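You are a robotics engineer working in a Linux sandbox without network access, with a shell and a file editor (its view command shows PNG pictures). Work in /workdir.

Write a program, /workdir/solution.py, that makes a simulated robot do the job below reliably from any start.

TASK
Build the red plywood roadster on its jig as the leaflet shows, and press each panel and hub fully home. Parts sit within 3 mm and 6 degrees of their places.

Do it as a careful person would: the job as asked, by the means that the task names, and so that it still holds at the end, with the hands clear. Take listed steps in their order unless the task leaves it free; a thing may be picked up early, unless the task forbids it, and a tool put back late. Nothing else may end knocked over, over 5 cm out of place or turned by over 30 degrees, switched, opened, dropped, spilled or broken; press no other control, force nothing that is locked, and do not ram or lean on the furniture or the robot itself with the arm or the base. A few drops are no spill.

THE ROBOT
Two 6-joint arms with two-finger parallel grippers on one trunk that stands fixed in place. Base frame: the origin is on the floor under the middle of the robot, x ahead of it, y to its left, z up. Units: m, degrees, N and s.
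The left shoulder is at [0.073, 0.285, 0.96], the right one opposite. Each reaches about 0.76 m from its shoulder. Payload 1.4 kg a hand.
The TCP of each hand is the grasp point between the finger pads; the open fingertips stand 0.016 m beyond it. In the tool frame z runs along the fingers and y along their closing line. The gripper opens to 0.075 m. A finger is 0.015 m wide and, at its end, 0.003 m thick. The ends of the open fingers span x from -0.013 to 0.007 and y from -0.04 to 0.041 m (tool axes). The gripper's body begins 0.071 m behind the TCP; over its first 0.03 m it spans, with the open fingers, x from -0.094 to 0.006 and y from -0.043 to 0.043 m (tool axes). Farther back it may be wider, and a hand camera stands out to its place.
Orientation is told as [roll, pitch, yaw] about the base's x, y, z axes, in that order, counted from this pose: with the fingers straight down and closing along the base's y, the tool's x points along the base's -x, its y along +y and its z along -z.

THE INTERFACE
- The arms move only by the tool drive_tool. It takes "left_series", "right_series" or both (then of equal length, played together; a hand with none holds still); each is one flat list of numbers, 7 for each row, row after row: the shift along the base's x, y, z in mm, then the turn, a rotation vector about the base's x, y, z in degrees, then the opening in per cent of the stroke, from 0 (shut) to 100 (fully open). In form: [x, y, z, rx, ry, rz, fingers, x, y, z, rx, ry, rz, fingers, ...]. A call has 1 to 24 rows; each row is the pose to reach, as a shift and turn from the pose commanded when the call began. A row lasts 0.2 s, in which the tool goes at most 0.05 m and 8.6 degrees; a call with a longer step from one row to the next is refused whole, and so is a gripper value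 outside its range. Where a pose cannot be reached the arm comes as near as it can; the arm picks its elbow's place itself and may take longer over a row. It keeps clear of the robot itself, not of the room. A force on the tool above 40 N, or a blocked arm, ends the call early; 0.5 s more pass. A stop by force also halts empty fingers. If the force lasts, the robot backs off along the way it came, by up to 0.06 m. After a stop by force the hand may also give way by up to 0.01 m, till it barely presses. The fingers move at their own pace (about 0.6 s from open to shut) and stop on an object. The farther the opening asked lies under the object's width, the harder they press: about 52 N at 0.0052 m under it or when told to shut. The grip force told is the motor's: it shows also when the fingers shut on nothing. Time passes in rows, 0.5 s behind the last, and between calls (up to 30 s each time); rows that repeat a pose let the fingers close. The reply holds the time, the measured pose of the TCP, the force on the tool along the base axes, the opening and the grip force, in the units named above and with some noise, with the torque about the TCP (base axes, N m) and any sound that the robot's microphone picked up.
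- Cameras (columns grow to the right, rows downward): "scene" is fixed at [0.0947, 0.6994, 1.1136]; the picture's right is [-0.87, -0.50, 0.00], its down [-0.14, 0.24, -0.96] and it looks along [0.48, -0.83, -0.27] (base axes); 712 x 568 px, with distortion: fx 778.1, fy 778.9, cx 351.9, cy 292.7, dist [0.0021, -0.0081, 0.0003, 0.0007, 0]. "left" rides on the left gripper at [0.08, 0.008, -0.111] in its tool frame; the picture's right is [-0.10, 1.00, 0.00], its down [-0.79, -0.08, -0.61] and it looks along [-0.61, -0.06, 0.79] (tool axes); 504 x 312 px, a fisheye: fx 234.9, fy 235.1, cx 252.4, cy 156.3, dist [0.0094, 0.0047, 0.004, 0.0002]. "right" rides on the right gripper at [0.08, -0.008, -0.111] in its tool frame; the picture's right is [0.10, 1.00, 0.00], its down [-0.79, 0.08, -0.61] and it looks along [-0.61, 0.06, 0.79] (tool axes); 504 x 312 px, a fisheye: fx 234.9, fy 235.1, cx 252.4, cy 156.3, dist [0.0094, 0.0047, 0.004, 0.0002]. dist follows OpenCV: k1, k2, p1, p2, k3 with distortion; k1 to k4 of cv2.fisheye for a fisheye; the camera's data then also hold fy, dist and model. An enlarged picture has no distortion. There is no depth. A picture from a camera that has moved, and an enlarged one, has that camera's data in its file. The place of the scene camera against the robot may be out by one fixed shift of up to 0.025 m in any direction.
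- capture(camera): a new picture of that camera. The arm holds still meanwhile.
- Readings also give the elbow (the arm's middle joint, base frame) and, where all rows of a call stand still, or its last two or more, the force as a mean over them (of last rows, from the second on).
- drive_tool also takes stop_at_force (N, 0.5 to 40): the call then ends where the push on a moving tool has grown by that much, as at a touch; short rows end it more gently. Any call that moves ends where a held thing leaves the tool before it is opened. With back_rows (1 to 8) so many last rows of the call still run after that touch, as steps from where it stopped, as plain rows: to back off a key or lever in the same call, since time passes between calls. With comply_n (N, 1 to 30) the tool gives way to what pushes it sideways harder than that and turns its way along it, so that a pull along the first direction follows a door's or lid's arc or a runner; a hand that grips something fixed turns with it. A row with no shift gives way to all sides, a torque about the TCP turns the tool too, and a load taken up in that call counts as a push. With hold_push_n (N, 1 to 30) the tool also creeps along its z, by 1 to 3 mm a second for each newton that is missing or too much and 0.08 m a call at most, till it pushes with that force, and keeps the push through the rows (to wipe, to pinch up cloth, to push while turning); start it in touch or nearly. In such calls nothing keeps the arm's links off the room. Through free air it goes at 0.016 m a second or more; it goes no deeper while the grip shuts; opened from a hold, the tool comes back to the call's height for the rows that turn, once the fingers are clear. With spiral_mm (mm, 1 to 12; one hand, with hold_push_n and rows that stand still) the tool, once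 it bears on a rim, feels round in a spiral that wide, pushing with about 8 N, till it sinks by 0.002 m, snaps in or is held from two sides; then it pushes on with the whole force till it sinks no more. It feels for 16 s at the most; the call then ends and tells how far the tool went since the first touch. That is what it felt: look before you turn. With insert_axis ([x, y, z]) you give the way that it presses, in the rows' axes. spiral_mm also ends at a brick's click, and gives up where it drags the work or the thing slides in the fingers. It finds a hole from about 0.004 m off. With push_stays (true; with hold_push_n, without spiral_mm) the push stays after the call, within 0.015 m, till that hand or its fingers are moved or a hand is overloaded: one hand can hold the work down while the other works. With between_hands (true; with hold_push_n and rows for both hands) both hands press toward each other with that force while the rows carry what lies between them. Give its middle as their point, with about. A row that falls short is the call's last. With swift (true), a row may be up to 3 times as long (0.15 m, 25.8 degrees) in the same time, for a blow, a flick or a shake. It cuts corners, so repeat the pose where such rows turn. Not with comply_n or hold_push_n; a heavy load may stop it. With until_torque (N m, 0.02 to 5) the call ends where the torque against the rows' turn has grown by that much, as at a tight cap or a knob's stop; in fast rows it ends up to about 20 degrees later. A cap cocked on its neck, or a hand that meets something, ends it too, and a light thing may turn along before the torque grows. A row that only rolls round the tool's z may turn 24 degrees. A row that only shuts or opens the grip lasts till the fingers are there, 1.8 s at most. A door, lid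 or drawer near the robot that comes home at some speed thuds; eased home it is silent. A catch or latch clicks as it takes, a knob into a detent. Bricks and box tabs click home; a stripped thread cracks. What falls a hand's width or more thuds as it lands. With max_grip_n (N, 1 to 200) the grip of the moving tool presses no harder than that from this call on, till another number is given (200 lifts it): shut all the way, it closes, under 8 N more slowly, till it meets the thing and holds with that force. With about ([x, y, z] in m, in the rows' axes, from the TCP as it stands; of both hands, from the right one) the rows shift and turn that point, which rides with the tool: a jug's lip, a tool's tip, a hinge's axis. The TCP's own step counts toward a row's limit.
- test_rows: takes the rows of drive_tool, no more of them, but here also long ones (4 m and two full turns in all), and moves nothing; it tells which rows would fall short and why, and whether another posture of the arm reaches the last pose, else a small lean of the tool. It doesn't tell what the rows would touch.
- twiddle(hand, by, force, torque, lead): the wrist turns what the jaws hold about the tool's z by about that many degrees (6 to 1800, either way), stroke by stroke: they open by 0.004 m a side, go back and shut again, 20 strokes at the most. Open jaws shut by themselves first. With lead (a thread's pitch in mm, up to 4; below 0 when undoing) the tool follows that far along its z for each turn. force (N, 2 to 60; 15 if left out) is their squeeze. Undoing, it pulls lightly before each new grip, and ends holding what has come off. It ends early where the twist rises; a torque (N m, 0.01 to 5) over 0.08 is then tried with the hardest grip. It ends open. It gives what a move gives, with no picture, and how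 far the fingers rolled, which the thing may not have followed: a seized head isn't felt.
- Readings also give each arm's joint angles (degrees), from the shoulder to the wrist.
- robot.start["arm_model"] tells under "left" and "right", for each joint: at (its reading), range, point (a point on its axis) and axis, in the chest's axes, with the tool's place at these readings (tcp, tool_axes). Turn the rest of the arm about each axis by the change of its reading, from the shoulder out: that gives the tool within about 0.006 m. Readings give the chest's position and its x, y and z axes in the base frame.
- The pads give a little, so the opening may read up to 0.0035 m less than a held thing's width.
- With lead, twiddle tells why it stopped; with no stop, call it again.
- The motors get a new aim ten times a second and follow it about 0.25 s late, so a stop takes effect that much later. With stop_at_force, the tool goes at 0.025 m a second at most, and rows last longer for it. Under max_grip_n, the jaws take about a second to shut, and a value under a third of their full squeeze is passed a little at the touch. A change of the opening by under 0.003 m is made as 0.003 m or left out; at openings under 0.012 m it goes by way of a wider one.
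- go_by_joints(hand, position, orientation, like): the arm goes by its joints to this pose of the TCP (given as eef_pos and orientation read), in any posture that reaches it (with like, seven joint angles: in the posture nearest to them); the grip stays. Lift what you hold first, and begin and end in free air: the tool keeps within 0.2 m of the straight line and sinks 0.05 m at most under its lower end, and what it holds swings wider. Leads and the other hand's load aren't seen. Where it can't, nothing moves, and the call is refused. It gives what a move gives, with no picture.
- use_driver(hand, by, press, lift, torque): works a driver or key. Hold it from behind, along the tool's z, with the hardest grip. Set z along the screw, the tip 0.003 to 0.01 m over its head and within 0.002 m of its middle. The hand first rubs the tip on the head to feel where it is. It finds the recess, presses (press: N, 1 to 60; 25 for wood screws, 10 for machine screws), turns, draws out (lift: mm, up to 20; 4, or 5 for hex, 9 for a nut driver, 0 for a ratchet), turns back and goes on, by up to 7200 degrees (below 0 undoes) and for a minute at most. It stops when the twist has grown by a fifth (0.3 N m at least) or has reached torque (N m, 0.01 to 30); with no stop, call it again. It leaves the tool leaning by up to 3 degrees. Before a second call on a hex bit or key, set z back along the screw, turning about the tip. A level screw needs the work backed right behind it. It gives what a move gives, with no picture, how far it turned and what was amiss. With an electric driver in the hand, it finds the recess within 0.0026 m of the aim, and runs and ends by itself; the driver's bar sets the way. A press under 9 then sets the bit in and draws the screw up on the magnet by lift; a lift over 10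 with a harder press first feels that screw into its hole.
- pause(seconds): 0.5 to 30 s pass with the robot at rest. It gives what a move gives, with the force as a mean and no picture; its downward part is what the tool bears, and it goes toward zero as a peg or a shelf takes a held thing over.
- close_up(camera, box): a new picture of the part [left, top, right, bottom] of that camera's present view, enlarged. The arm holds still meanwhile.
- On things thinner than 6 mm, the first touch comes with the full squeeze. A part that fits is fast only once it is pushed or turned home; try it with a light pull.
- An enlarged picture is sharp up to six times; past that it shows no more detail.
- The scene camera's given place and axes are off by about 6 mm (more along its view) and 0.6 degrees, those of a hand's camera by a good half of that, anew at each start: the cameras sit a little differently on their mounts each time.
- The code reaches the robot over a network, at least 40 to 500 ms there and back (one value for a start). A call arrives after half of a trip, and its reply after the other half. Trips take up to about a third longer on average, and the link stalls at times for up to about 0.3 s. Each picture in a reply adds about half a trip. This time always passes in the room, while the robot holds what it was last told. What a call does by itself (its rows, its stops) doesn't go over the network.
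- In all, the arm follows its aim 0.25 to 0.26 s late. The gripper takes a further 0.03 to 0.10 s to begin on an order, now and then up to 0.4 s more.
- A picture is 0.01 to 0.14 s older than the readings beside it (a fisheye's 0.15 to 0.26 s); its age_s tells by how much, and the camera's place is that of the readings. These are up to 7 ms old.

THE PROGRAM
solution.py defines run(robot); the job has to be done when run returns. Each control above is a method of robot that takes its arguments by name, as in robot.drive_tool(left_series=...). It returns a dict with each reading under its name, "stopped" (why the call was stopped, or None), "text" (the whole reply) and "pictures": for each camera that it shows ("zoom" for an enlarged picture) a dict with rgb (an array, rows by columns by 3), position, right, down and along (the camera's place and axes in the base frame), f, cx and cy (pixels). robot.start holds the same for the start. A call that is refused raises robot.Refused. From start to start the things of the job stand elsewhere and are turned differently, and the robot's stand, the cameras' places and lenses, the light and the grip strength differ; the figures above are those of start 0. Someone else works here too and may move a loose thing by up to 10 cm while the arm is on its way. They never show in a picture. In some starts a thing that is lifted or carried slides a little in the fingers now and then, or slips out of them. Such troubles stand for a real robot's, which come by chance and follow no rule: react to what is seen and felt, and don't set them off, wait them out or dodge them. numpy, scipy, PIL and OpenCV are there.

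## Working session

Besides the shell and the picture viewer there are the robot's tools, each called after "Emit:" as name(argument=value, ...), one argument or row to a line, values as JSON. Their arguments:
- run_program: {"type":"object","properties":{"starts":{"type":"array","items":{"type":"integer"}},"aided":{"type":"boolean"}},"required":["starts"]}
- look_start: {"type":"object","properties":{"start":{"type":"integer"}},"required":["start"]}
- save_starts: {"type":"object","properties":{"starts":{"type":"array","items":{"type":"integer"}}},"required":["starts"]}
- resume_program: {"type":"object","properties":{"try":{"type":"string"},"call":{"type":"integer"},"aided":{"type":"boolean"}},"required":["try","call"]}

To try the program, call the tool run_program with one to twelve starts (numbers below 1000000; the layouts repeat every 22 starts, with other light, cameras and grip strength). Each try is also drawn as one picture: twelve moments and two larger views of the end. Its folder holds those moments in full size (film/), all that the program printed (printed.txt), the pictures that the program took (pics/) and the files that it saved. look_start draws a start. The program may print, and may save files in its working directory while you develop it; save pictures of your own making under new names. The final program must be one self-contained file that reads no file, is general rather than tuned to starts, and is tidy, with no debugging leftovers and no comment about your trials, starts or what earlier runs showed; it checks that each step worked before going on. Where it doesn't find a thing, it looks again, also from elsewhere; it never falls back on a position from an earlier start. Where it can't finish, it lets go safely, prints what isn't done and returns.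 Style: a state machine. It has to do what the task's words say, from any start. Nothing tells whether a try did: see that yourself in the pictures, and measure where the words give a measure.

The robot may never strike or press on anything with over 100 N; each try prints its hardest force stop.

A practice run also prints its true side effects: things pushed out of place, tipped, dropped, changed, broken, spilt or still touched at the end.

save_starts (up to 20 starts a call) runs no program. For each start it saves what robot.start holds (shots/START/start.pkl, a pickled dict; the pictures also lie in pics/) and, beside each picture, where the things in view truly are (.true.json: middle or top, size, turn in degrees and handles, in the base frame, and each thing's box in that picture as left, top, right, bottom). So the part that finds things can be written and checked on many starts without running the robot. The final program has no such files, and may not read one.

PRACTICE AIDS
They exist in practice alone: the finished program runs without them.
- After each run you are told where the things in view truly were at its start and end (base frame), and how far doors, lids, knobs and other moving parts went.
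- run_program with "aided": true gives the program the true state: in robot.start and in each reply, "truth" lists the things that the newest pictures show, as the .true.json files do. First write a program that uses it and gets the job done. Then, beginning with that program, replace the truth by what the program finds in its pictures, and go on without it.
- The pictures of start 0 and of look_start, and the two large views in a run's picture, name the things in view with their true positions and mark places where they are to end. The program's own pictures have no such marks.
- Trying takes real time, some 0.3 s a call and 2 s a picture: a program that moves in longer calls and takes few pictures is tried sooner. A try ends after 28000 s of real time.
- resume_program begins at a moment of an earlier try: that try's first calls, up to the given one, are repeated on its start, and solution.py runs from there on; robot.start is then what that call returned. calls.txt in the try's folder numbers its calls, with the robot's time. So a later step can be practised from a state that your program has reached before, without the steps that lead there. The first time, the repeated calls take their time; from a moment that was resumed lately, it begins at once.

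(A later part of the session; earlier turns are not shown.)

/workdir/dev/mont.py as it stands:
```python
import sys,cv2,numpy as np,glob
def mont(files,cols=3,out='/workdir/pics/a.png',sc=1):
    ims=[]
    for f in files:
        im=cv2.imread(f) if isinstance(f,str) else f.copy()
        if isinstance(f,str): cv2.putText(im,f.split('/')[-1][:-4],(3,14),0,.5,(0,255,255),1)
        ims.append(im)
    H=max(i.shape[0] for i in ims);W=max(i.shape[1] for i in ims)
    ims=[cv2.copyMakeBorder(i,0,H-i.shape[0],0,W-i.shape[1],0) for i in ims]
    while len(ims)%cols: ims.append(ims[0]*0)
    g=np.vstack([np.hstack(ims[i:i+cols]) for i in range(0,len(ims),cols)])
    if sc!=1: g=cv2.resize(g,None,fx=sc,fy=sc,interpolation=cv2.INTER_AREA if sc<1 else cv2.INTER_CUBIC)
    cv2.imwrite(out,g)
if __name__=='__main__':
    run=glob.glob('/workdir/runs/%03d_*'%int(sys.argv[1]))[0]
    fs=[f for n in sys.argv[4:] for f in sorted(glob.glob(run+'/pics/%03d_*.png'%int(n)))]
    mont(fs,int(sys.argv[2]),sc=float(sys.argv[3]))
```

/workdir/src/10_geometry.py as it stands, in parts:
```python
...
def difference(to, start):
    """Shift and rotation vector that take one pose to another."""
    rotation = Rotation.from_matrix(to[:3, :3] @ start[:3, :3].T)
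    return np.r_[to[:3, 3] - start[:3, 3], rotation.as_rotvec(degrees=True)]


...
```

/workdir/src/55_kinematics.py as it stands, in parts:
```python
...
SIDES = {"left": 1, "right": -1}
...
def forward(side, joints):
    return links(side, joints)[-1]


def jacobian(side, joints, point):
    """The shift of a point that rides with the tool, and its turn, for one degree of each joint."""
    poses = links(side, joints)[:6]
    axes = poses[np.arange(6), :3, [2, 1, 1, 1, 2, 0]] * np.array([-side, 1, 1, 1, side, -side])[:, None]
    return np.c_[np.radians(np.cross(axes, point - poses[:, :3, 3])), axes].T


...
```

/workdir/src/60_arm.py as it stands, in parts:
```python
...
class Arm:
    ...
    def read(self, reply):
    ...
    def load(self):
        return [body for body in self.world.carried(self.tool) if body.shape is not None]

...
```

```bash
cd /workdir && cat src/80_cell* src/90_job* dev/wrap.py dev/lib.py
```

```text
# -------------------------------------------------------------------------------------------------------------- cell

RESTS = {name: backward(side, shift(330, 430 * side, 1000) @ DOWN) for name, side in SIDES.items()}
OUTLOOKS = [(390, 340, 1000, 0), (420, 340, 1010, 22), (400, 200, 990, 20), (430, 430, 970, 12), (480, 260, 960, 35)]
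GOOD_FIT = 0.45


def report(*words):
    print(*words)


class Cell:
    """The robot in its workplace: free travel, and looking at things."""

    def __init__(self, robot):
        self.world = World()
        self.rig = Rig(robot, self.world)
        self.found = {}

    def obstacles(self, *exempt):
        """Everything but the hands, what they hold, and some more bodies."""
        riding = [body for arm in self.rig.arms for body in arm.hand.bodies + arm.load]
        return [body for body in self.world.scene if body not in riding and body not in exempt]

    def travel(self, arm, goal):
        """Takes an arm through free air to some joints, by a bow that keeps it clear of everything."""
        if slack(goal) < -3:
            raise Trouble(f"the {arm.name} arm cannot reach that far")
        if not arm.in_step:
            arm.synchronise()
        other = self.rig.other(arm)
        obstacles = self.obstacles() + other.hand.bodies + other.load
        load = [Body(body.name, body.shape, body.local, arm.ghost.tool) for body in arm.load]
        shares = np.linspace(0, 1, int(np.abs(goal - arm.joints).max() / 2.2) + 7)[1:, None]
        homeward = RESTS[arm.name] - (arm.joints + goal) / 2
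        bows = [-lift * np.eye(6)[1] for lift in (0, 4, 8, 14, 22)] + [share * homeward for share in (0.4, 0.7, 1)]

        def gap(joints, within):
            return clearance(arm.ghost.at(arm.tool_at(joints), arm.width) + load, obstacles, within)

        wanted = np.minimum(gap(arm.joints, 30) + 120 * shares, gap(goal, 30) + 120 * (1 - shares)).clip(0, 30) - 2
        options = []
        for bow in bows:
            ahead = np.clip((shares - 0.12) / 0.76, 0, 1) if bow.any() else shares
            path = arm.joints + ahead * (goal - arm.joints) + bow * np.minimum(1, 4 * np.minimum(shares, 1 - shares))
            lack = max(want - gap(joints, want) for joints, want in zip(path, wanted[:, 0]))
            options.append((lack + 100 * (slack(path).min() < min(slack(goal), slack(arm.joints), 1) - 1), path))
            if options[-1][0] <= 0:
                break
        arm.glide(min(options, key=lambda option: option[0])[1][::-2][::-1])

    def rest(self, arm):
        if np.abs(arm.joints - RESTS[arm.name]).max() > 4:
            self.travel(arm, RESTS[arm.name])

    def recognise(self, views, anchor, bodies=None, least=GOOD_FIT):
        """Matches a body to views, and takes the result over if it is good."""
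        fit = self.world.match(views, anchor, bodies)
        fit.good = fit.quality >= least and fit.support >= 12
        if fit.good:
            self.world.accept(fit)
        return fit

    def group(self, body):
        return [body] + self.world.carried(body)

    def calibrate(self, arm):
        """Finds how the camera sits on its mount, from the fingers that it sees."""
        for opening, depth in ((STROKE, -30), (34, -12), (12, -12)):
            arm.grip(opening)
            corners = [(7, side * (opening / 2 + 8), z) for side in (-1, 1) for z in (FINGERTIP + 3, depth)]
            self.recognise([arm.view(apply(arm.tool.pose, corners))], arm.jaws, arm.hand.fingers, 0.35)

    def suppose(self, kind, pose):
        body = self.world.add(Body(kind, SHAPES[kind], pose), (9, 9, 0.5), (0.1, 0.1, 4))
        for name, local in POCKETS.get(kind, ()):
            self.world.add(Body(name, SHAPES[name], local, body), 0.4, 0.8)
        return body

    def discover(self, view, kind):
        """Looks for a thing on the table in a wide view."""
        look, trials = LOOKS[kind], []
        for spot in places(colour_map(view, self.world.scene, look.height), look.size, look.inside, look.outside, 3):
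            for half_turn in (0, 180):
                body = self.suppose(kind, spot @ shift(0, 0, look.base) @ turn(half_turn * Z))
                fit = self.world.match([view], body, self.group(body))
                trials += [(fit, body.pose)] if fit.support > look.support else []
                self.world.remove(body)
            if any(fit.quality > 0.65 for fit, _ in trials):
                break
        fit, pose = max(trials, key=lambda trial: trial[0].quality, default=(Fit(), None))
        if fit.quality > 0.53:
            fit.anchor = self.found[kind] = self.suppose(kind, pose)
            self.world.accept(fit)

    def survey(self):
        """Finds the chassis, the racks and the covers, from as many outlooks as it takes."""
        for number, (x, y, z, tilt) in enumerate(OUTLOOKS):
            for arm in self.rig.arms[::-1]:
                if number == 0 or len(self.found) < len(LOOKS):
                    self.travel(arm, arm.joints_for(shift(x, y * arm.side, z) @ turn(-tilt * Y) @ DOWN))
                    arm.grip(12)
                    view = arm.view()
                    for body in self.found.values():
                        self.recognise([view], body, self.group(body), 0.55)
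                    for kind in LOOKS:
                        if kind not in self.found and (kind == "chassis" or "chassis" in self.found):
                            self.discover(view, kind)
                if number == 0:
                    self.calibrate(arm)
        if len(self.found) < len(LOOKS):
            raise Trouble("not found: " + ", ".join(kind for kind in LOOKS if kind not in self.found))
# --------------------------------------------------------------------------------------------------------------- job

HOVER, LIFT = 4.0, 45.0


class Job(Cell):
    """The state machine. Each state is a method that returns the name of the next one."""

    def __init__(self, robot):
        super().__init__(robot)
        self.state, self.places = "begin", leaflet()
        self.stock, self.built = [], {}
        self.place = self.part = self.route = None

    def run(self):
        while self.state:
            self.step()

    def step(self):
        self.state = getattr(self, self.state)()

    @property
    def car(self):
        return self.found["chassis"]

    def source(self, part):
        return Site([part.pose], [0 * Z, 20 * Z, LIFT * Z], self.obstacles(part))

    def target(self):
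        place, axes = self.place, self.car.pose[:3, :3]
        before = -axes @ place.way * (place.entry + HOVER)
        return Site(self.car.pose @ np.array(place.poses), [-axes @ place.way * place.loose, before, before + 35 * Z],
                    self.obstacles(self.part), 0 if place.kind == "hub" else 3)

    def begin(self):
        for arm in self.rig.arms:
            arm.synchronise()
        self.survey()
        for kind, body in self.found.items():
            if kind in POCKETS:
                self.stock += self.world.carried(body)
            elif kind != "chassis":
                self.stock.append(body)
                self.world.add(Body("stand", SHAPES["stand"], body.pose @ shift(0, 0, -STAND_HEIGHT - 3)))
            report(kind, body.pose[:3, 3].round(), round(heading(body.pose[:, 0]), 1))
        return "choose"

    def choose(self):
        self.place = next((place for place in self.places if place not in self.built), None)
        if self.place is None:
            return "finish"
        options = []
        for self.part in [part for part in self.stock if part.name == self.place.kind]:
            route = best_route(self.rig, self.part, self.source(self.part), self.target())
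            options.append((route_cost(route), self.part, route))
        cost, self.part, self.route = min(options, key=lambda option: option[0])
        report(self.place.name, round(cost, 1), [hold.arm.name for hold in self.route])
        return "pick"

    def watch(self, arm, landmark, part, points, wide=True):
        """Looks at a part and the landmark near it, first widely and then closely. Tells the part's last fit."""
        for view in ([arm.view()] if wide else []) + [None]:
            view = view or arm.view(points())
            if landmark:
                self.recognise([view], landmark, [body for body in self.group(landmark)])
            fit = self.recognise([view], part)
        return fit

    def around(self, pose, size):
        return apply(pose, np.array(list(itertools.product((-size, size), repeat=3))))

    def take(self, arm, grasp, way, landmark):
        """Brings the open fingers round the part along a way, and shuts them on it."""
        part = self.part

        def goal(back):
            return shift(-way * back) @ part.pose @ grasp.pose

        def focus():
            return self.around(goal(-5), 22)

        def tolerance(along):
            return spread((along, (grasp.opening - grasp.width) / 4, along), (2, 3, 2), arm.tool.pose)

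        arm.grip(grasp.opening)
        self.travel(arm, arm.joints_for(goal(LIFT)))
        self.watch(arm, landmark, part, focus)
        arm.move(goal(22))
        self.watch(arm, landmark, part, focus, False)
        arm.servo(goal(20), tolerance(3))
        arm.move(goal(0), speed=30)
        arm.servo(goal(0), spread((1.2, 0.9, 1.2), (1.5, 2, 1.5), arm.tool.pose))
        self.watch(arm, landmark, part, focus, False)
        arm.servo(goal(0), spread((1.2, 0.9, 1.2), (1.5, 2, 1.5), arm.tool.pose))
        arm.grip(0)
        report("width", arm.width, grasp.width)
        local = inverse(arm.tool.pose) @ part.pose
        axis = local[:3, :3] @ grasp.pose[:3, 1]
        local = turn(np.degrees(np.cross(axis, Y))) @ local
        local = shift(0, -apply(local, grasp.pose[:3, 3])[1], 0) @ local
        self.world.put(part, arm.tool, arm.tool.pose @ local, 0.05, 0.05)
        link = self.world.effect(part, arm.tool.pose[:3, 3])[:, self.world.rows(part)]
        link = np.linalg.inv(link)
        rows = self.world.rows(part)
        self.world.covariance[rows, rows] += link @ spread((1.0, 0.2, 1.0), (0.7, 2, 0.7), arm.tool.pose) @ link.T

    def pick(self):
        arm, grasp = self.route[0].arm, self.route[0].grasp
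        self.rest(self.rig.other(arm))
        self.take(arm, grasp, -Z, self.part.carrier)
        self.stock.remove(self.part)
        arm.move(shift(0, 0, 20) @ arm.tool.pose, speed=30)
        arm.move(shift(0, 0, LIFT - 20) @ arm.tool.pose)
        self.watch(arm, None, self.part, lambda: self.part.probes)
        return "carry"

    def carry(self):
        arm, planned = self.route[0].arm, self.route[0].grasp
        held = Hold(arm, Grasp(inverse(self.part.local), planned.width, (planned.opening - planned.width) / 2, 0), None, 0)
        report("held off plan by", difference(held.grasp.pose, planned.pose))
        self.route = best_route(self.rig, self.part, None, self.target(), held)
        report([hold.arm.name for hold in self.route], route_cost(self.route))
        return "offer" if len(self.route) == 2 else "hand_over"

    def seat(self, height):
        """The part's pose at a height before its home."""
        return self.car.pose @ shift(-self.place.way * height) @ self.home

    def offer(self):
        arm, place, part = self.route[0].arm, self.place, self.part
        self.home = min(place.poses, key=lambda pose: norm(difference(self.car.pose @ pose, self.route[-1].pose)))
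        self.rest(self.rig.other(arm))
        self.travel(arm, arm.joints_for(shift(0, 0, 35) @ self.seat(place.entry + HOVER), part))
        self.watch(arm, self.car, part, lambda: part.probes)
        arm.move(self.seat(place.entry + HOVER + 2), part)
        for wide in (True, False, False):
            self.watch(arm, self.car, part, lambda: np.vstack([part.probes, apply(self.seat(0), part.shape.probes)]), wide)
            arm.servo(self.seat(place.entry + HOVER), spread((0.6, 0.6, 1.5), (1.2, 0.8, 0.6)), part)
        return "insert"

    def finish(self):
        return None


def run(robot):
    Job(robot).run()


# ================================================================ development wrapper
import pickle, sys, types, os, time, traceback, json
np.set_printoptions(precision=2, suppress=True, linewidth=200)
_m = types.ModuleType('solmod'); sys.modules['solmod'] = _m
for _k, _v in list(globals().items()):
    if isinstance(_v, type) and _v.__module__ == Body.__module__ and _v.__module__ != 'builtins' or _k in ('Body','Shape'):
        setattr(_m, _k, _v)
_CLS = {k: v for k, v in globals().items() if isinstance(v, type) and getattr(v, '__module__', 0) == Body.__module__ and not k.startswith('_')}
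class _Proxy:
    def __init__(s, r, n): s.r, s.n, s.start, s.Refused, s.t = r, n, r.start, r.Refused, 0
    def __getattr__(s, name):
        def f(**k):
            r = getattr(s.r, name)(**k); s.n += 1; s.t = r.get('time', s.t); s.last = r
            extra = [l for l in r['text'].splitlines() if not l.startswith(('time', 'left_', 'right_', 'chest', 'taken')) and 'f, cx and cy' not in l and 'joints allow' not in l]
            if extra or r['stopped']: log('!!', name, r['stopped'], extra)
            return r
        return f
class _P(pickle.Pickler):
    def persistent_id(s, o):
        if isinstance(o, _Proxy): return ('robot',)
        if isinstance(o, type) and _CLS.get(o.__name__) is o: return ('cls', o.__name__)
        if isinstance(o, Shape):
            for k, v in SHAPES.items():
                if v is o: return ('shape', k)
class _U(pickle.Unpickler):
    def persistent_load(s, p):
        return _R if p[0] == 'robot' else SHAPES[p[1]] if p[0] == 'shape' else _CLS[p[1]]
_LOG = open('log.txt', 'w'); _T0 = time.time(); _DATA = []
def log(*w):
    _LOG.write('[%d %.0fs] ' % (_R.n, time.time() - _T0) + ' '.join(('%.2f' % x) if isinstance(x, float) else str(x) for x in w) + '\n'); _LOG.flush()
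def _overlay(view, scene, bodies, im, col):
    o = view.camera.pose[:3, 3]; sc = im.shape[1] / view.size[0]
    pts = np.vstack([apply(b.pose, b.shape.points[::2]) for b in bodies]); px = view.project(pts); k = view.shows(px, 0)
    pts, px = pts[k], px[k]; k = cast(scene, o, unit(pts - o))[0] > norm(pts - o) - .4
    for u, v in px[k]: cv2.circle(im, (int(((u + .5) * sc - .5) * 16), int(((v + .5) * sc - .5) * 16)), 10, col, -1, cv2.LINE_AA, 4)
_vinit = View.__init__
def _vi(s, picture, camera):
    _vinit(s, picture, camera); s.n = _R.n
View.__init__ = _vi
_rec = Cell.recognise
def _recognise(s, views, anchor, bodies=None, *a, **k):
    before = inverse(views[0].camera.pose) @ anchor.pose; t = time.time()
    if OPT.get('dump'): _P(open('m%04d_%s.pkl' % (_R.n, anchor.name[:5].replace(' ', '')), 'wb')).dump((s.world, views, anchor, bodies))
    fit = _rec(s, views, anchor, bodies, *a, **k)
    d = np.zeros(6); sd = d
    if fit.doubt is not None:
        ab = shift(fit.pivot); d = difference(fit.camera.pose @ fit.seen @ inverse(before) @ inverse(fit.camera.pose) @ ab, ab); sd = np.sqrt(np.diag(fit.doubt))
    log('  see', anchor.name, 'F' if views[0].bend is not None else 'Z', 'q%.2f s%.0f' % (fit.quality, fit.support), '' if fit.good else 'BAD', d.round(1), 'sd', sd.round(1), '%.1fs' % (time.time() - t))
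    arm = [a for a in s.rig.arms if a.camera is views[0].camera][0]
    if fit.good: _DATA.append((_R.n, arm.name, anchor.name, arm.joints.copy(), arm.reading.pose, arm.tool.local.copy(), fit.seen, arm.camera.local.copy()))
    for v in views:
        if not hasattr(v, 'im'): v.im = cv2.resize(np.clip(v.rgb[:, :, ::-1], 0, 255).astype('u1'), None, fx=2 if v.bend is not None else 1.25, fy=2 if v.bend is not None else 1.25, interpolation=cv2.INTER_CUBIC)
        _overlay(v, s.world.scene, bodies or [anchor], v.im, (255, 0, 255) if not fit.good else (0, 255, 255) if anchor.carrier is None else (0, 255, 0))
        cv2.imwrite('v%04d.jpg' % v.n, v.im)
    return fit
Cell.recognise = _recognise
_servo = Arm.servo
def _sv(s, goal, tol, body=None, *a, **k):
    n = _R.n; e0 = difference(goal, (body or s.tool).pose); r = _servo(s, goal, tol, body, *a, **k)
    log('  servo', s.name[0], e0.round(1), '->', difference(goal, (body or s.tool).pose).round(1), 'n', _R.n - n, 'r %.1f' % r); return r
Arm.servo = _sv
_send = Arm.send
def _sd(s, aims, **k):
    q0 = s.joints; _send(s, aims, **k); _DATA.append((_R.n, s.name, 'send', q0, np.array(aims), s.joints, s.force))
Arm.send = _sd
def report(*w): log(*w); OPT.get('quiet') or print(*w)
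_run = run
def run(robot):
    global _R
    _R = _Proxy(robot, 0); job = None
    try:
        if OPT.get('ck'):
            n, job = _U(open(OPT['ck'], 'rb')).load(); _R.n = n
            for a in job.rig.arms: a.lens.camera = a.camera
        else: job = Job(_R)
        step = Job.step
        def st(s):
            _P(open('ck%04d.pkl' % _R.n, 'wb')).dump((_R.n, s)); log('STATE', s.state, s.place.name if getattr(s, 'place', None) else '', 't=%.0f' % _R.t)
            if OPT.get('until') and eval(OPT['until']): raise SystemExit
            step(s)
        Job.step = st
        if 'experiment' in globals(): experiment(job)
        else: job.run()
    except SystemExit: pass
    except Exception: log(traceback.format_exc()); print(traceback.format_exc()[-900:])
    if job: _P(open('ck%04d_end.pkl' % _R.n, 'wb')).dump((_R.n, job))
    pickle.dump(_DATA, open('data.pkl', 'wb')); log('END'); print('calls', _R.n, 'real %.0f' % (time.time() - _T0), 'sim', _R.t)
# loads the src files for offline work
import sys,json,os,glob,pickle,time
sys.path.insert(0,'/workdir/dev')
from mont import mont
UPTO=os.environ.get('UPTO','99')
for _f in sorted(glob.glob('/workdir/src/*.py')):
    if os.path.basename(_f)[:2]<=UPTO: exec(compile(open(_f).read(),_f,'exec'))
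np.set_printoptions(precision=2,suppress=True,linewidth=170)
def ld(f):
    c=json.load(open(f[:-4]+'.json'))
    for k in ('position','right','down','along'): c[k]=np.array(c[k])
    c['rgb']=cv2.imread(f)[:,:,::-1].copy();return c
def campose(c):
    U,_,Vt=np.linalg.svd(np.array([c['right'],c['down'],c['along']]).T)
    T=np.eye(4);T[:3,:3]=U@Vt;T[:3,3]=np.array(c['position'])*1000;return T
def mkview(f,cam=None):
    c=ld(f);v=View(c,cam or Body('cam',None,campose(c)));v.raw=c['rgb'];return v
def overlay(view,scene,bodies,sc=2,col=(0,255,255),raw=None):
    im=cv2.resize(np.ascontiguousarray((view.raw if raw is None else raw)[:,:,::-1]).astype('u1'),None,fx=sc,fy=sc,interpolation=cv2.INTER_CUBIC)
    o=view.camera.pose[:3,3]
    if not bodies: return im
    pts=np.vstack([apply(b.pose,b.shape.points) for b in bodies]);px=view.project(pts);k=view.shows(px,0)
    pts,px=pts[k],px[k];k=cast(scene,o,unit(pts-o))[0]>norm(pts-o)-.4
    for u,v in px[k]: cv2.circle(im,(int(((u+.5)*sc-.5)*16),int(((v+.5)*sc-.5)*16)),9,col,-1,cv2.LINE_AA,4)
    return im
def truth(s):
    th={}
    for cam in ('scene','left','right'):
        for t in json.load(open(f'/workdir/shots/{s}/pics/000_{cam}.true.json'))['things']: th[(t['name'],tuple(t['centre']))]=t
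    return list(th.values())
def racks(s):
    th=truth(s);g=lambda n:[t for t in th if n in t['name']];c=lambda n:np.mean([t['centre'] for t in g(n)],0)*1000
    o={}
    o['side rack']=shift(*c('body side')[:2],740)@turn([0,0,g('body side')[0]['yaw']+180])
    o['panel rack']=shift(*c('cross wall')[:2],740)@turn([0,0,g('cross wall')[0]['yaw']+90])
    o['wheel rack']=shift(*c('road wheel')[:2],740)@turn([0,0,g('road wheel')[0]['yaw']+90])@shift(-21,0,0)
    o['engine cover']=shift(c('engine'))@turn([0,0,g('engine')[0]['yaw']+90])
    o['rear deck']=shift(c('rear deck'))@turn([0,0,g('rear deck')[0]['yaw']+90])
    return o
```

```bash
cd /workdir && cat runs/012_start0/log.txt | cut -c1-200; ls runs/012_start0; cat runs/012_start0/calls.txt | head -5
```

```text
[0 0s] STATE begin  t=0
[7 16s]   see jaws Z q0.88 s192  [ 0.6 -1.4 -1.9  0.3  0.5 -0.1] sd [0.  0.  0.1 0.1 0.1 0.1] 0.5s
[9 17s]   see jaws Z q0.67 s172  [-0.5  0.  -0.6  0.2  0.3  0.1] sd [0.  0.  0.1 0.  0.1 0.1] 0.2s
[11 19s]   see jaws Z q0.52 s175  [-0.4  0.  -0.3  0.1  0.   0.1] sd [0.  0.  0.1 0.  0.1 0. ] 0.1s
[14 23s]   see chassis F q0.74 s174  [-4.8 13.2 -7.8  1.9 -2.7 -2.2] sd [0.5 1.1 0.9 0.4 0.3 0.3] 0.6s
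[14 23s]   see wheel rack F q0.82 s68  [ 0.4 -0.2 -0.4  0.  -0.1  0.1] sd [0.4 1.1 1.  0.3 0.2 0.2] 0.2s
[14 23s]   see rear deck F q0.51 s35 BAD [ 0.3  0.1 -0.4  0.1  0.   0.2] sd [0.5 1.1 0.8 0.2 0.2 0.6] 0.1s
[16 30s]   see jaws Z q0.82 s190  [-1.2  1.9  2.9  0.   0.4  0.1] sd [0.  0.  0.1 0.1 0.1 0.1] 0.4s
[18 32s]   see jaws Z q0.68 s164  [-0.7 -0.1 -0.5 -0.2  0.4 -0.3] sd [0.  0.  0.1 0.  0.1 0.1] 0.3s
[20 33s]   see jaws Z q0.55 s158  [-0.3  0.  -0.5 -0.   0.2  0.2] sd [0.  0.  0.1 0.  0.1 0. ] 0.1s
[23 36s]   see chassis F q0.78 s235  [ 1.6  3.2 -0.9  0.1 -0.1  0.2] sd [0.4 0.6 0.6 0.3 0.2 0.2] 0.3s
[23 36s]   see wheel rack F q0.64 s168  [ 0.   0.1 -0.1 -0.1 -0.1  0. ] sd [0.3 0.2 0.7 0.2 0.2 0.1] 0.2s
[23 36s]   see rear deck F q0.80 s106  [ 0.   0.3 -0.5  0.1  0.1  0.6] sd [0.5 0.2 0.7 0.2 0.2 0.4] 0.0s
[23 37s]   see panel rack F q0.84 s40  [ 0.6 -0.1  0.1  0.   0.  -0.1] sd [0.5 0.8 0.8 0.2 0.2 0.2] 0.1s
[23 37s]   see side rack F q0.76 s90  [ 0.   0.2  0.   0.   0.1 -0. ] sd [0.4 0.6 0.5 0.1 0.2 0.2] 0.1s
[23 37s] chassis [506. -54. 766.] -0.00
[23 37s] wheel rack [ 415. -279.  740.] 0.80
[23 37s] rear deck [ 542. -269.  757.] 22.60
[23 37s] panel rack [446. 192. 740.] -7.80
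[23 37s] side rack [598. 187. 740.] 16.60
[23 37s] engine cover [ 676. -232.  757.] -20.00
[23 37s] STATE choose  t=44
[23 37s] left side 4.00 ['left', 'left']
[23 37s] STATE pick left side t=44
[27 43s]   see side rack F q0.77 s262  [ 1.2  1.9  0.7  2.9 -0.5 -0.9] sd [0.1 0.2 0.2 0.1 0.2 0.1] 0.2s
[27 43s]   see side F q0.59 s72  [-0.   0.1  0.1  0.1 -0.2 -0. ] sd [0.2 0.4 0.4 0.3 0.4 0.1] 0.2s
[28 44s]   see side rack Z q0.81 s204  [ 0.2 -0.1  0.2  0.  -0.1  0.1] sd [0.1 0.1 0.1 0.1 0.1 0. ] 0.1s
[28 44s]   see side Z q0.51 s135  [ 0.1  1.4  0.6  0.9 -0.6  0. ] sd [0.1 0.2 0.2 0.2 0.1 0. ] 0.1s
[30 46s]   see side rack Z q0.65 s278  [ 0.3  0.4  0.7 -0.1 -0.2  0.2] sd [0.1 0.1 0.1 0.1 0.1 0. ] 0.4s
[30 47s]   see side Z q0.53 s140  [-0.2  0.6  0.2  0.2  0.1  0. ] sd [0.1 0.2 0.2 0.2 0.1 0. ] 0.3s
[30 47s]   servo l [-0.1  1.6  2.   0.5 -0.2  0.1] -> [-0.1  1.6  2.   0.5 -0.2  0.1] n 0 r 0.9
[34 50s]   servo l [-1.5  0.6 -4.5 -0.   0.4  0. ] -> [-0.4  0.  -1.  -0.2 -0.  -0. ] n 3 r 0.9
[35 51s]   see side rack Z q0.63 s249  [-0.1 -1.  -0.5 -0.4 -0.1  0. ] sd [0.1 0.1 0.1 0.1 0.1 0. ] 0.2s
[35 51s]   see side Z q0.55 s146  [-0.1  0.4  0.2 -0.  -0.1  0. ] sd [0.1 0.2 0.1 0.1 0.1 0. ] 0.1s
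[38 53s]   servo l [-0.6 -0.2 -1.9 -0.6 -0.   0. ] -> [ 0.2 -0.3  1.  -0.5 -0.5 -0.1] n 3 r 0.9
[39 54s] width 5.10 6
[42 60s]   see side F q0.43 s65 BAD [ 0.7 -1.4  2.5 -1.8 -1.2  0.2] sd [0.2 0.4 1.2 0.5 0.3 0.1] 0.1s
[43 61s]   see side Z q0.39 s159 BAD [ 0.4 -0.5 -0.7  2.  -0.7  0. ] sd [0.1 0.2 0.3 0.2 0.2 0. ] 0.3s
[43 61s] STATE carry left side t=80
[43 61s] held off plan by [-0.53 -0.   -0.9  -0.    0.54  0.  ]
[43 61s] ['left', 'left'] 1.55
[43 61s] STATE offer left side t=80
[46 70s]   see chassis F q0.34 s374 BAD [-2.3 -8.8  8.7 -4.7 -2.7  0.5] sd [0.3 0.4 0.3 0.4 0.2 0.2] 0.6s
[46 70s]   see side F q0.55 s82  [ 2.  -0.1  0.7 -0.7 -1.6  0. ] sd [0.3 0.2 0.5 0.2 0.3 0.1] 0.2s
[47 72s]   see chassis Z q0.28 s496 BAD [-2.7 -8.4  9.5 -3.3 -2.6  1.8] sd [0.2 0.2 0.2 0.3 0.1 0.1] 0.7s
[47 72s]   see side Z q0.50 s97  [ 0.2  0.2 -0.8  0.7  0.3  0.1] sd [0.1 0.1 0.3 0.1 0.1 0. ] 0.2s
[49 76s]   see chassis F q0.86 s398  [ -3.4 -20.8   9.1  -5.3  -2.7   0.6] sd [0.2 0.2 0.2 0.2 0.1 0.1] 0.5s
[49 76s]   see side F q0.69 s55  [ 0.  -0.1 -0.1 -0.1 -0.  -0. ] sd [0.1 0.1 0.3 0.1 0.1 0. ] 0.1s
[50 77s]   see chassis Z q0.88 s599  [-0.3  0.1  0.3 -0.1  0.1 -0. ] sd [0.1 0.1 0.1 0.1 0.1 0. ] 0.2s
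[50 77s]   see side Z q0.77 s95  [ 0.   0.1 -0.1  0.1  0.   0. ] sd [0.1 0.  0.2 0.1 0.1 0. ] 0.1s
[58 87s]   servo l [ -4.7 -16.2  -0.3  -5.3  -2.3   1.1] -> [-0.1  0.4 -1.  -3.4 -1.3 -0.4] n 8 r 3.5
[59 88s]   see chassis Z q0.90 s590  [-0.7 -1.   0.9 -0.2  0.1 -0.1] sd [0.1 0.1 0.1 0.1 0.1 0.1] 0.3s
[59 88s]   see side Z q0.83 s96  [ 0.   0.  -0.   0.1  0.  -0. ] sd [0.1 0.  0.2 0.1 0.1 0. ] 0.1s
[67 97s]   servo l [-0.6 -0.1 -0.1 -3.8 -1.2 -0.5] -> [-0.8  0.  -0.5 -3.5 -1.2 -0.5] n 8 r 3.7
[68 98s]   see chassis Z q0.89 s628  [ 0.2  0.4 -0.   0.   0.   0. ] sd [0.1 0.1 0.1 0.1 0.1 0.1] 0.4s
[68 98s]   see side Z q0.79 s98  [ 0.   0.  -0.   0.1  0.   0. ] sd [0.1 0.  0.2 0.  0.1 0. ] 0.1s
[76 107s]   servo l [-0.6  0.6 -0.5 -3.7 -1.2 -0.5] -> [-0.2  0.7 -0.8 -3.6 -1.2 -0.4] n 8 r 3.7
[76 107s] STATE insert left side t=132
[76 107s] END
calls.txt
ck0000.pkl
ck0023.pkl
ck0043.pkl
ck0076.pkl
ck0076_end.pkl
data.pkl
film
film.png
log.txt
pics
printed.txt
solution.py
v0007.jpg
v0009.jpg
v0011.jpg
v0014.jpg
v0016.jpg
v0018.jpg
v0020.jpg
v0023.jpg
v0027.jpg
v0028.jpg
v0030.jpg
v0035.jpg
v0042.jpg
v0043.jpg
v0046.jpg
v0047.jpg
v0049.jpg
v0050.jpg
v0059.jpg
v0068.jpg
1 0.8 s go_by_joints
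2 1.7 s go_by_joints
3 6.0 s drive_tool
4 7.9 s drive_tool
5 8.0 s capture
```

```bash
cd /workdir && cat > dev/d1.py <<'E'
exec(open('/workdir/dev/lib.py').read())
D=pickle.load(open(sys.argv[1],'rb'))
for d in D:
    if d[2]=='send':
        if d[0]>=48: print(d[0],d[1][0],'q0',d[3],'dq',d[5]-d[3],'aim-q0',d[4][0]-d[3],'F',d[6])
    elif d[2]!='jaws': print(d[0],d[1][0],d[2],d[3].round(0),difference(d[5],np.eye(4)))
E
python3 dev/d1.py runs/012_start0/data.pkl
```

```text
14 l chassis [-6. 23. 71. 84. 90. -6.] [-1.1  -5.06 -0.13  1.81  2.69 -2.15]
14 l wheel rack [-6. 23. 71. 84. 90. -6.] [-1.03 -5.   -0.38  1.82  2.78 -2.15]
23 r chassis [-5. 11. 86. 62. 90. -5.] [ 3.31 -5.54 -2.59 -2.26 -0.44 -0.17]
23 r wheel rack [-5. 11. 86. 62. 90. -5.] [ 3.07 -5.72 -2.46 -2.31 -0.39 -0.18]
23 r rear deck [-5. 11. 86. 62. 90. -5.] [ 2.36 -4.97 -2.59 -2.27 -0.45 -0.25]
23 r panel rack [-5. 11. 86. 62. 90. -5.] [ 2.71 -5.29 -2.76 -2.27 -0.49 -0.28]
23 r side rack [-5. 11. 86. 62. 90. -5.] [ 2.88 -5.38 -2.94 -2.24 -0.54 -0.28]
27 l side rack [  4.  52.  62.  54.  69. -69.] [ 4.18 -5.37  1.32  3.06  0.99 -3.93]
27 l side [  4.  52.  62.  54.  69. -69.] [ 4.33 -5.39  1.3   3.07  0.99 -3.95]
28 l side rack [  4.  52.  62.  54.  69. -69.] [ 6.48 -5.55  0.52  3.13  0.99 -4.1 ]
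28 l side [  4.  52.  62.  54.  69. -69.] [ 6.59 -5.5   0.63  3.13  0.95 -4.1 ]
30 l side rack [  6.  52.  67.  49.  72. -69.] [ 6.44 -5.62  1.22  3.36  1.07 -3.95]
30 l side [  6.  52.  67.  49.  72. -69.] [ 6.34 -5.46  1.33  3.33  1.05 -3.94]
35 l side rack [  6.  54.  69.  45.  73. -69.] [ 6.81 -4.96  0.28  3.33  1.42 -3.87]
35 l side [  6.  54.  69.  45.  73. -69.] [ 6.77 -4.87  0.25  3.36  1.45 -3.87]
46 l side [ 41.  53.  54.  59. 106.  35.] [ 6.77 -4.87  0.26  3.36  1.45 -3.87]
47 l side [ 41.  53.  54.  59. 106.  35.] [ 6.77 -4.87  0.26  3.36  1.45 -3.88]
48 l q0 [ 41.   52.8  54.3  59.3 105.6  35.1] dq [ 0.   1.1  3.7 -4.6 -0.1  0.4] aim-q0 [ 0.08  1.07  0.51 -1.22 -0.73  0.64] F [-3.7  3.5 -0.2]
49 l chassis [ 41.  54.  58.  55. 106.  36.] [ 1.03  9.46  5.55 -1.19  4.24 -1.29]
49 l side [ 41.  54.  58.  55. 106.  36.] [ 1.03  9.46  5.55 -1.19  4.24 -1.29]
50 l chassis [ 41.  54.  58.  55. 106.  36.] [ 0.44  8.48  5.93 -1.36  4.16 -1.51]
50 l side [ 41.  54.  58.  55. 106.  36.] [ 0.44  8.48  5.93 -1.36  4.16 -1.51]
51 l q0 [ 41.   53.9  58.   54.7 105.5  35.5] dq [ 1.5  0.1 -0.3 -1.1 -0.9  3.4] aim-q0 [ 1.86 -0.26 -0.23 -3.06 -1.92  5.22] F [-0.3 -0.4 -0.3]
52 l q0 [ 42.5  54.   57.7  53.6 104.6  38.9] dq [ 0.1  0.   0.   0.   0.5 -0.4] aim-q0 [ 0.08 -0.26 -0.23 -0.02  1.66 -1.39] F [ 1.6 -0.2 -0.4]
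53 l q0 [ 42.6  54.   57.7  53.6 105.1  38.5] dq [0.1 0.2 0.  0.  0.  0.1] aim-q0 [ 0.08  2.14 -0.23 -0.02  1.29 -0.01] F [-0.1  0.1 -1.1]
54 l q0 [ 42.7  54.2  57.7  53.6 105.1  38.6] dq [0.  0.  0.  0.  0.4 0.1] aim-q0 [ 0.08 -0.26 -0.23 -0.02  1.78  1.05] F [-0.9  0.3 -0.5]
55 l q0 [ 42.7  54.2  57.7  53.6 105.5  38.7] dq [0. 0. 0. 0. 0. 0.] aim-q0 [ 0.08 -0.26 -0.23 -0.02  0.03  0.8 ] F [ 0.5 -0.4 -0.1]
56 l q0 [ 42.7  54.2  57.7  53.6 105.5  38.7] dq [0.  0.  0.  0.  0.2 0. ] aim-q0 [ 0.08 -0.26 -0.23 -0.02  1.36 -0.01] F [-1.6  1.7 -0.6]
57 l q0 [ 42.7  54.2  57.7  53.6 105.7  38.7] dq [0. 0. 0. 0. 0. 0.] aim-q0 [ 0.08 -0.26 -0.23 -0.02 -0.97 -0.01] F [ 0.   0.8 -0.8]
58 l q0 [ 42.7  54.2  57.7  53.6 105.7  38.7] dq [ 0.  -0.1  0.   0.  -0.1  0. ] aim-q0 [ 0.08 -0.26 -0.23 -0.02 -1.07 -0.01] F [ 0.   0.8 -1. ]
59 l chassis [ 43.  54.  58.  54. 106.  39.] [ 0.19  9.21  7.01 -1.56  4.09 -1.5 ]
59 l side [ 43.  54.  58.  54. 106.  39.] [ 0.19  9.21  7.01 -1.56  4.09 -1.5 ]
60 l q0 [ 42.7  54.1  57.7  53.6 105.6  38.7] dq [ 0.   0.   0.   0.  -0.1  0. ] aim-q0 [ 0.08 -0.26 -0.23 -0.02 -1.1  -0.01] F [-1.4  0.6 -1.5]
61 l q0 [ 42.7  54.1  57.7  53.6 105.5  38.7] dq [ 0.   0.   0.   0.  -0.3  0. ] aim-q0 [ 0.08 -0.26 -0.23 -0.02 -1.22 -0.01] F [-1.7  1.1 -1.3]
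62 l q0 [ 42.7  54.1  57.7  53.6 105.2  38.7] dq [ 0.   0.1 -0.1  0.   0.   0. ] aim-q0 [ 0.08 -0.26 -0.23 -0.02  1.3  -0.01] F [ 1.4  0.5 -0.6]
63 l q0 [ 42.7  54.2  57.6  53.6 105.2  38.7] dq [ 0.  -0.1  0.   0.   0.3  0. ] aim-q0 [ 0.08 -0.26 -0.23 -0.02  1.51 -0.01] F [-0.8  1.  -0.9]
64 l q0 [ 42.7  54.1  57.6  53.6 105.5  38.7] dq [ 0.   0.   0.   0.  -0.4  0. ] aim-q0 [ 0.08 -0.26 -0.23 -0.02 -1.22 -0.01] F [ 0.6  0.  -1.1]
65 l q0 [ 42.7  54.1  57.6  53.6 105.1  38.7] dq [0.1 0.  0.  0.  0.4 0. ] aim-q0 [ 0.08 -0.26 -0.23 -0.02  1.57 -0.01] F [-3.2  2.4 -0.9]
66 l q0 [ 42.8  54.1  57.6  53.6 105.5  38.7] dq [-0.1  0.   0.   0.   0.   0. ] aim-q0 [ 0.08 -0.26 -0.23 -0.02  0.03 -0.91] F [-0.9  1.  -0.9]
67 l q0 [ 42.7  54.1  57.6  53.6 105.5  38.7] dq [0.  0.  0.  0.  0.  0.1] aim-q0 [ 0.08 -0.26 -0.23 -0.02  0.03  0.96] F [-1.   0.7 -1.3]
68 l chassis [ 43.  54.  58.  54. 106.  39.] [ 0.4   8.83  6.89 -1.55  4.07 -1.47]
68 l side [ 43.  54.  58.  54. 106.  39.] [ 0.4   8.83  6.89 -1.55  4.07 -1.47]
69 l q0 [ 42.7  54.1  57.6  53.6 105.5  38.8] dq [0.  0.  0.  0.1 0.  0. ] aim-q0 [ 0.08 -0.26 -0.23  1.57  0.03 -0.01] F [ 1.4 -2.  -0.2]
70 l q0 [ 42.7  54.1  57.6  53.7 105.5  38.8] dq [0. 0. 0. 0. 0. 0.] aim-q0 [ 0.08 -0.26 -0.23 -0.02  0.03 -1.01] F [ 1.4 -0.9 -0.1]
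71 l q0 [ 42.7  54.1  57.6  53.7 105.5  38.8] dq [0. 0. 0. 0. 0. 0.] aim-q0 [ 0.08 -0.26 -0.23 -0.02  0.03 -1.09] F [-1.5  1.1 -0.3]
72 l q0 [ 42.7  54.1  57.6  53.7 105.5  38.8] dq [0. 0. 0. 0. 0. 0.] aim-q0 [ 0.08 -0.26 -0.23 -0.02  0.03  0.85] F [-0.7  1.3 -0.6]
73 l q0 [ 42.7  54.1  57.6  53.7 105.5  38.8] dq [0. 0. 0. 0. 0. 0.] aim-q0 [ 0.08 -0.26 -0.23 -0.02  0.03 -1.11] F [-0.5  0.9 -0.9]
74 l q0 [ 42.7  54.1  57.6  53.7 105.5  38.8] dq [0. 0. 0. 0. 0. 0.] aim-q0 [ 0.08 -0.26 -0.23 -0.02  0.03  0.91] F [-0.3  0.1 -0.7]
75 l q0 [ 42.7  54.1  57.6  53.7 105.5  38.8] dq [ 0.   0.   0.   0.   0.  -0.1] aim-q0 [ 0.08 -0.26 -0.23 -0.02  0.03 -1.14] F [-0.9  2.1 -0.6]
76 l q0 [ 42.7  54.1  57.6  53.7 105.5  38.7] dq [ 0.   0.  -0.1  0.  -0.1  0.1] aim-q0 [ 0.08 -0.26 -0.23 -0.02 -0.93 -0.01] F [ 0.  -0.4 -0.9]
```

```bash
cd /workdir && cat > dev/d2.py <<'E'
exec(open('/workdir/dev/lib.py').read())
D=pickle.load(open(sys.argv[1],'rb'))
for d in D:
    if d[2] in ('chassis','side rack','panel rack','wheel rack'):
        s=SIDES[d[1]];R=d[4];T=R@d[5]
        e=difference(T,R);J=jacobian(s,d[3],R[:3,3])
        print(d[0],d[1][0],d[2][:6],d[3].round(0),'dq',np.linalg.solve(J,e),'fk-read',difference(forward(s,d[3]),R))
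E
python3 dev/d2.py runs/012_start0/data.pkl; cat runs/012_start0/printed.txt | head -30
```

```text
14 l chassi [-6. 23. 71. 84. 90. -6.] dq [-0.13  3.19 -4.16  3.84 -1.5   2.02] fk-read [ 0.15  0.61  0.14 -0.04 -0.05  0.03]
14 l wheel  [-6. 23. 71. 84. 90. -6.] dq [-0.14  3.28 -4.33  4.02 -1.5   2.02] fk-read [ 0.15  0.61  0.14 -0.04 -0.05  0.03]
23 r chassi [-5. 11. 86. 62. 90. -5.] dq [-2.03 -1.05  0.95 -0.17 -3.02 -2.06] fk-read [-0.12  0.22  0.12  0.01 -0.01  0.05]
23 r wheel  [-5. 11. 86. 62. 90. -5.] dq [-2.07 -0.93  0.8  -0.08 -3.09 -2.11] fk-read [-0.12  0.22  0.12  0.01 -0.01  0.05]
23 r panel  [-5. 11. 86. 62. 90. -5.] dq [-1.97 -0.98  0.78 -0.12 -3.02 -2.11] fk-read [-0.12  0.22  0.12  0.01 -0.01  0.05]
23 r side r [-5. 11. 86. 62. 90. -5.] dq [-1.98 -1.07  0.88 -0.18 -2.99 -2.12] fk-read [-0.12  0.22  0.12  0.01 -0.01  0.05]
27 l side r [  4.  52.  62.  54.  69. -69.] dq [-0.3   3.09 -5.4   5.87 -0.23  2.38] fk-read [ 0.4   0.1   0.21 -0.   -0.02  0.02]
28 l side r [  4.  52.  62.  54.  69. -69.] dq [-0.58  2.97 -5.15  5.91 -0.31  2.24] fk-read [ 0.4   0.11  0.21 -0.   -0.02  0.02]
30 l side r [  6.  52.  67.  49.  72. -69.] dq [-0.56  2.98 -5.22  6.11 -0.31  2.25] fk-read [-0.01  0.06  0.07  0.06  0.09 -0.04]
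35 l side r [  6.  54.  69.  45.  73. -69.] dq [-0.55  2.94 -5.46  6.46  0.02  2.23] fk-read [ 0.14 -0.1  -0.11 -0.02  0.09 -0.01]
49 l chassi [ 41.  54.  58.  55. 106.  36.] dq [-1.62  3.52 -5.9   6.25 -1.86  0.8 ] fk-read [ 0.23  0.96  0.14 -0.02 -0.    0.09]
50 l chassi [ 41.  54.  58.  55. 106.  36.] dq [-1.53  3.91 -6.56  6.58 -1.66  1.12] fk-read [ 0.22  0.98  0.12 -0.01  0.01  0.09]
59 l chassi [ 43.  54.  58.  54. 106.  39.] dq [-1.61  3.82 -6.23  6.31 -1.74  1.04] fk-read [ 0.26  0.5   0.29 -0.03 -0.06 -0.05]
68 l chassi [ 43.  54.  58.  54. 106.  39.] dq [-1.56  3.83 -6.25  6.31 -1.74  1.06] fk-read [ 0.2   0.15  0.31 -0.06 -0.06 -0.03]
chassis [506. -54. 766.] -0.0
wheel rack [ 415. -279.  740.] 0.8
rear deck [ 542. -269.  757.] 22.6
panel rack [446. 192. 740.] -7.8
side rack [598. 187. 740.] 16.6
engine cover [ 676. -232.  757.] -20.0
left side 4.0 ['left', 'left']
width 5.1000000000000005 6
held off plan by [-0.53 -0.   -0.9  -0.    0.54  0.  ]
['left', 'left'] 1.554369181907177
calls 76 real 107 sim 131.7
```

```bash
cd /workdir && cat dev/mont.py && cd runs/012_start0 && python3 -c "
import sys;sys.path.insert(0,'/workdir/dev')
import cv2,numpy as np
ims=[cv2.imread('v%04d.jpg'%n) for n in (28,35,43,59)]
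cv2.imwrite('/workdir/m.png',np.vstack([np.hstack(ims[:2]),np.hstack(ims[2:])]))"
```

```text
import sys,cv2,numpy as np,glob
def mont(files,cols=3,out='/workdir/pics/a.png',sc=1):
    ims=[]
    for f in files:
        im=cv2.imread(f) if isinstance(f,str) else f.copy()
        if isinstance(f,str): cv2.putText(im,f.split('/')[-1][:-4],(3,14),0,.5,(0,255,255),1)
        ims.append(im)
    H=max(i.shape[0] for i in ims);W=max(i.shape[1] for i in ims)
    ims=[cv2.copyMakeBorder(i,0,H-i.shape[0],0,W-i.shape[1],0) for i in ims]
    while len(ims)%cols: ims.append(ims[0]*0)
    g=np.vstack([np.hstack(ims[i:i+cols]) for i in range(0,len(ims),cols)])
    if sc!=1: g=cv2.resize(g,None,fx=sc,fy=sc,interpolation=cv2.INTER_AREA if sc<1 else cv2.INTER_CUBIC)
    cv2.imwrite(out,g)
if __name__=='__main__':
    run=glob.glob('/workdir/runs/%03d_*'%int(sys.argv[1]))[0]
    fs=[f for n in sys.argv[4:] for f in sorted(glob.glob(run+'/pics/%03d_*.png'%int(n)))]
    mont(fs,int(sys.argv[2]),sc=float(sys.argv[3]))
```

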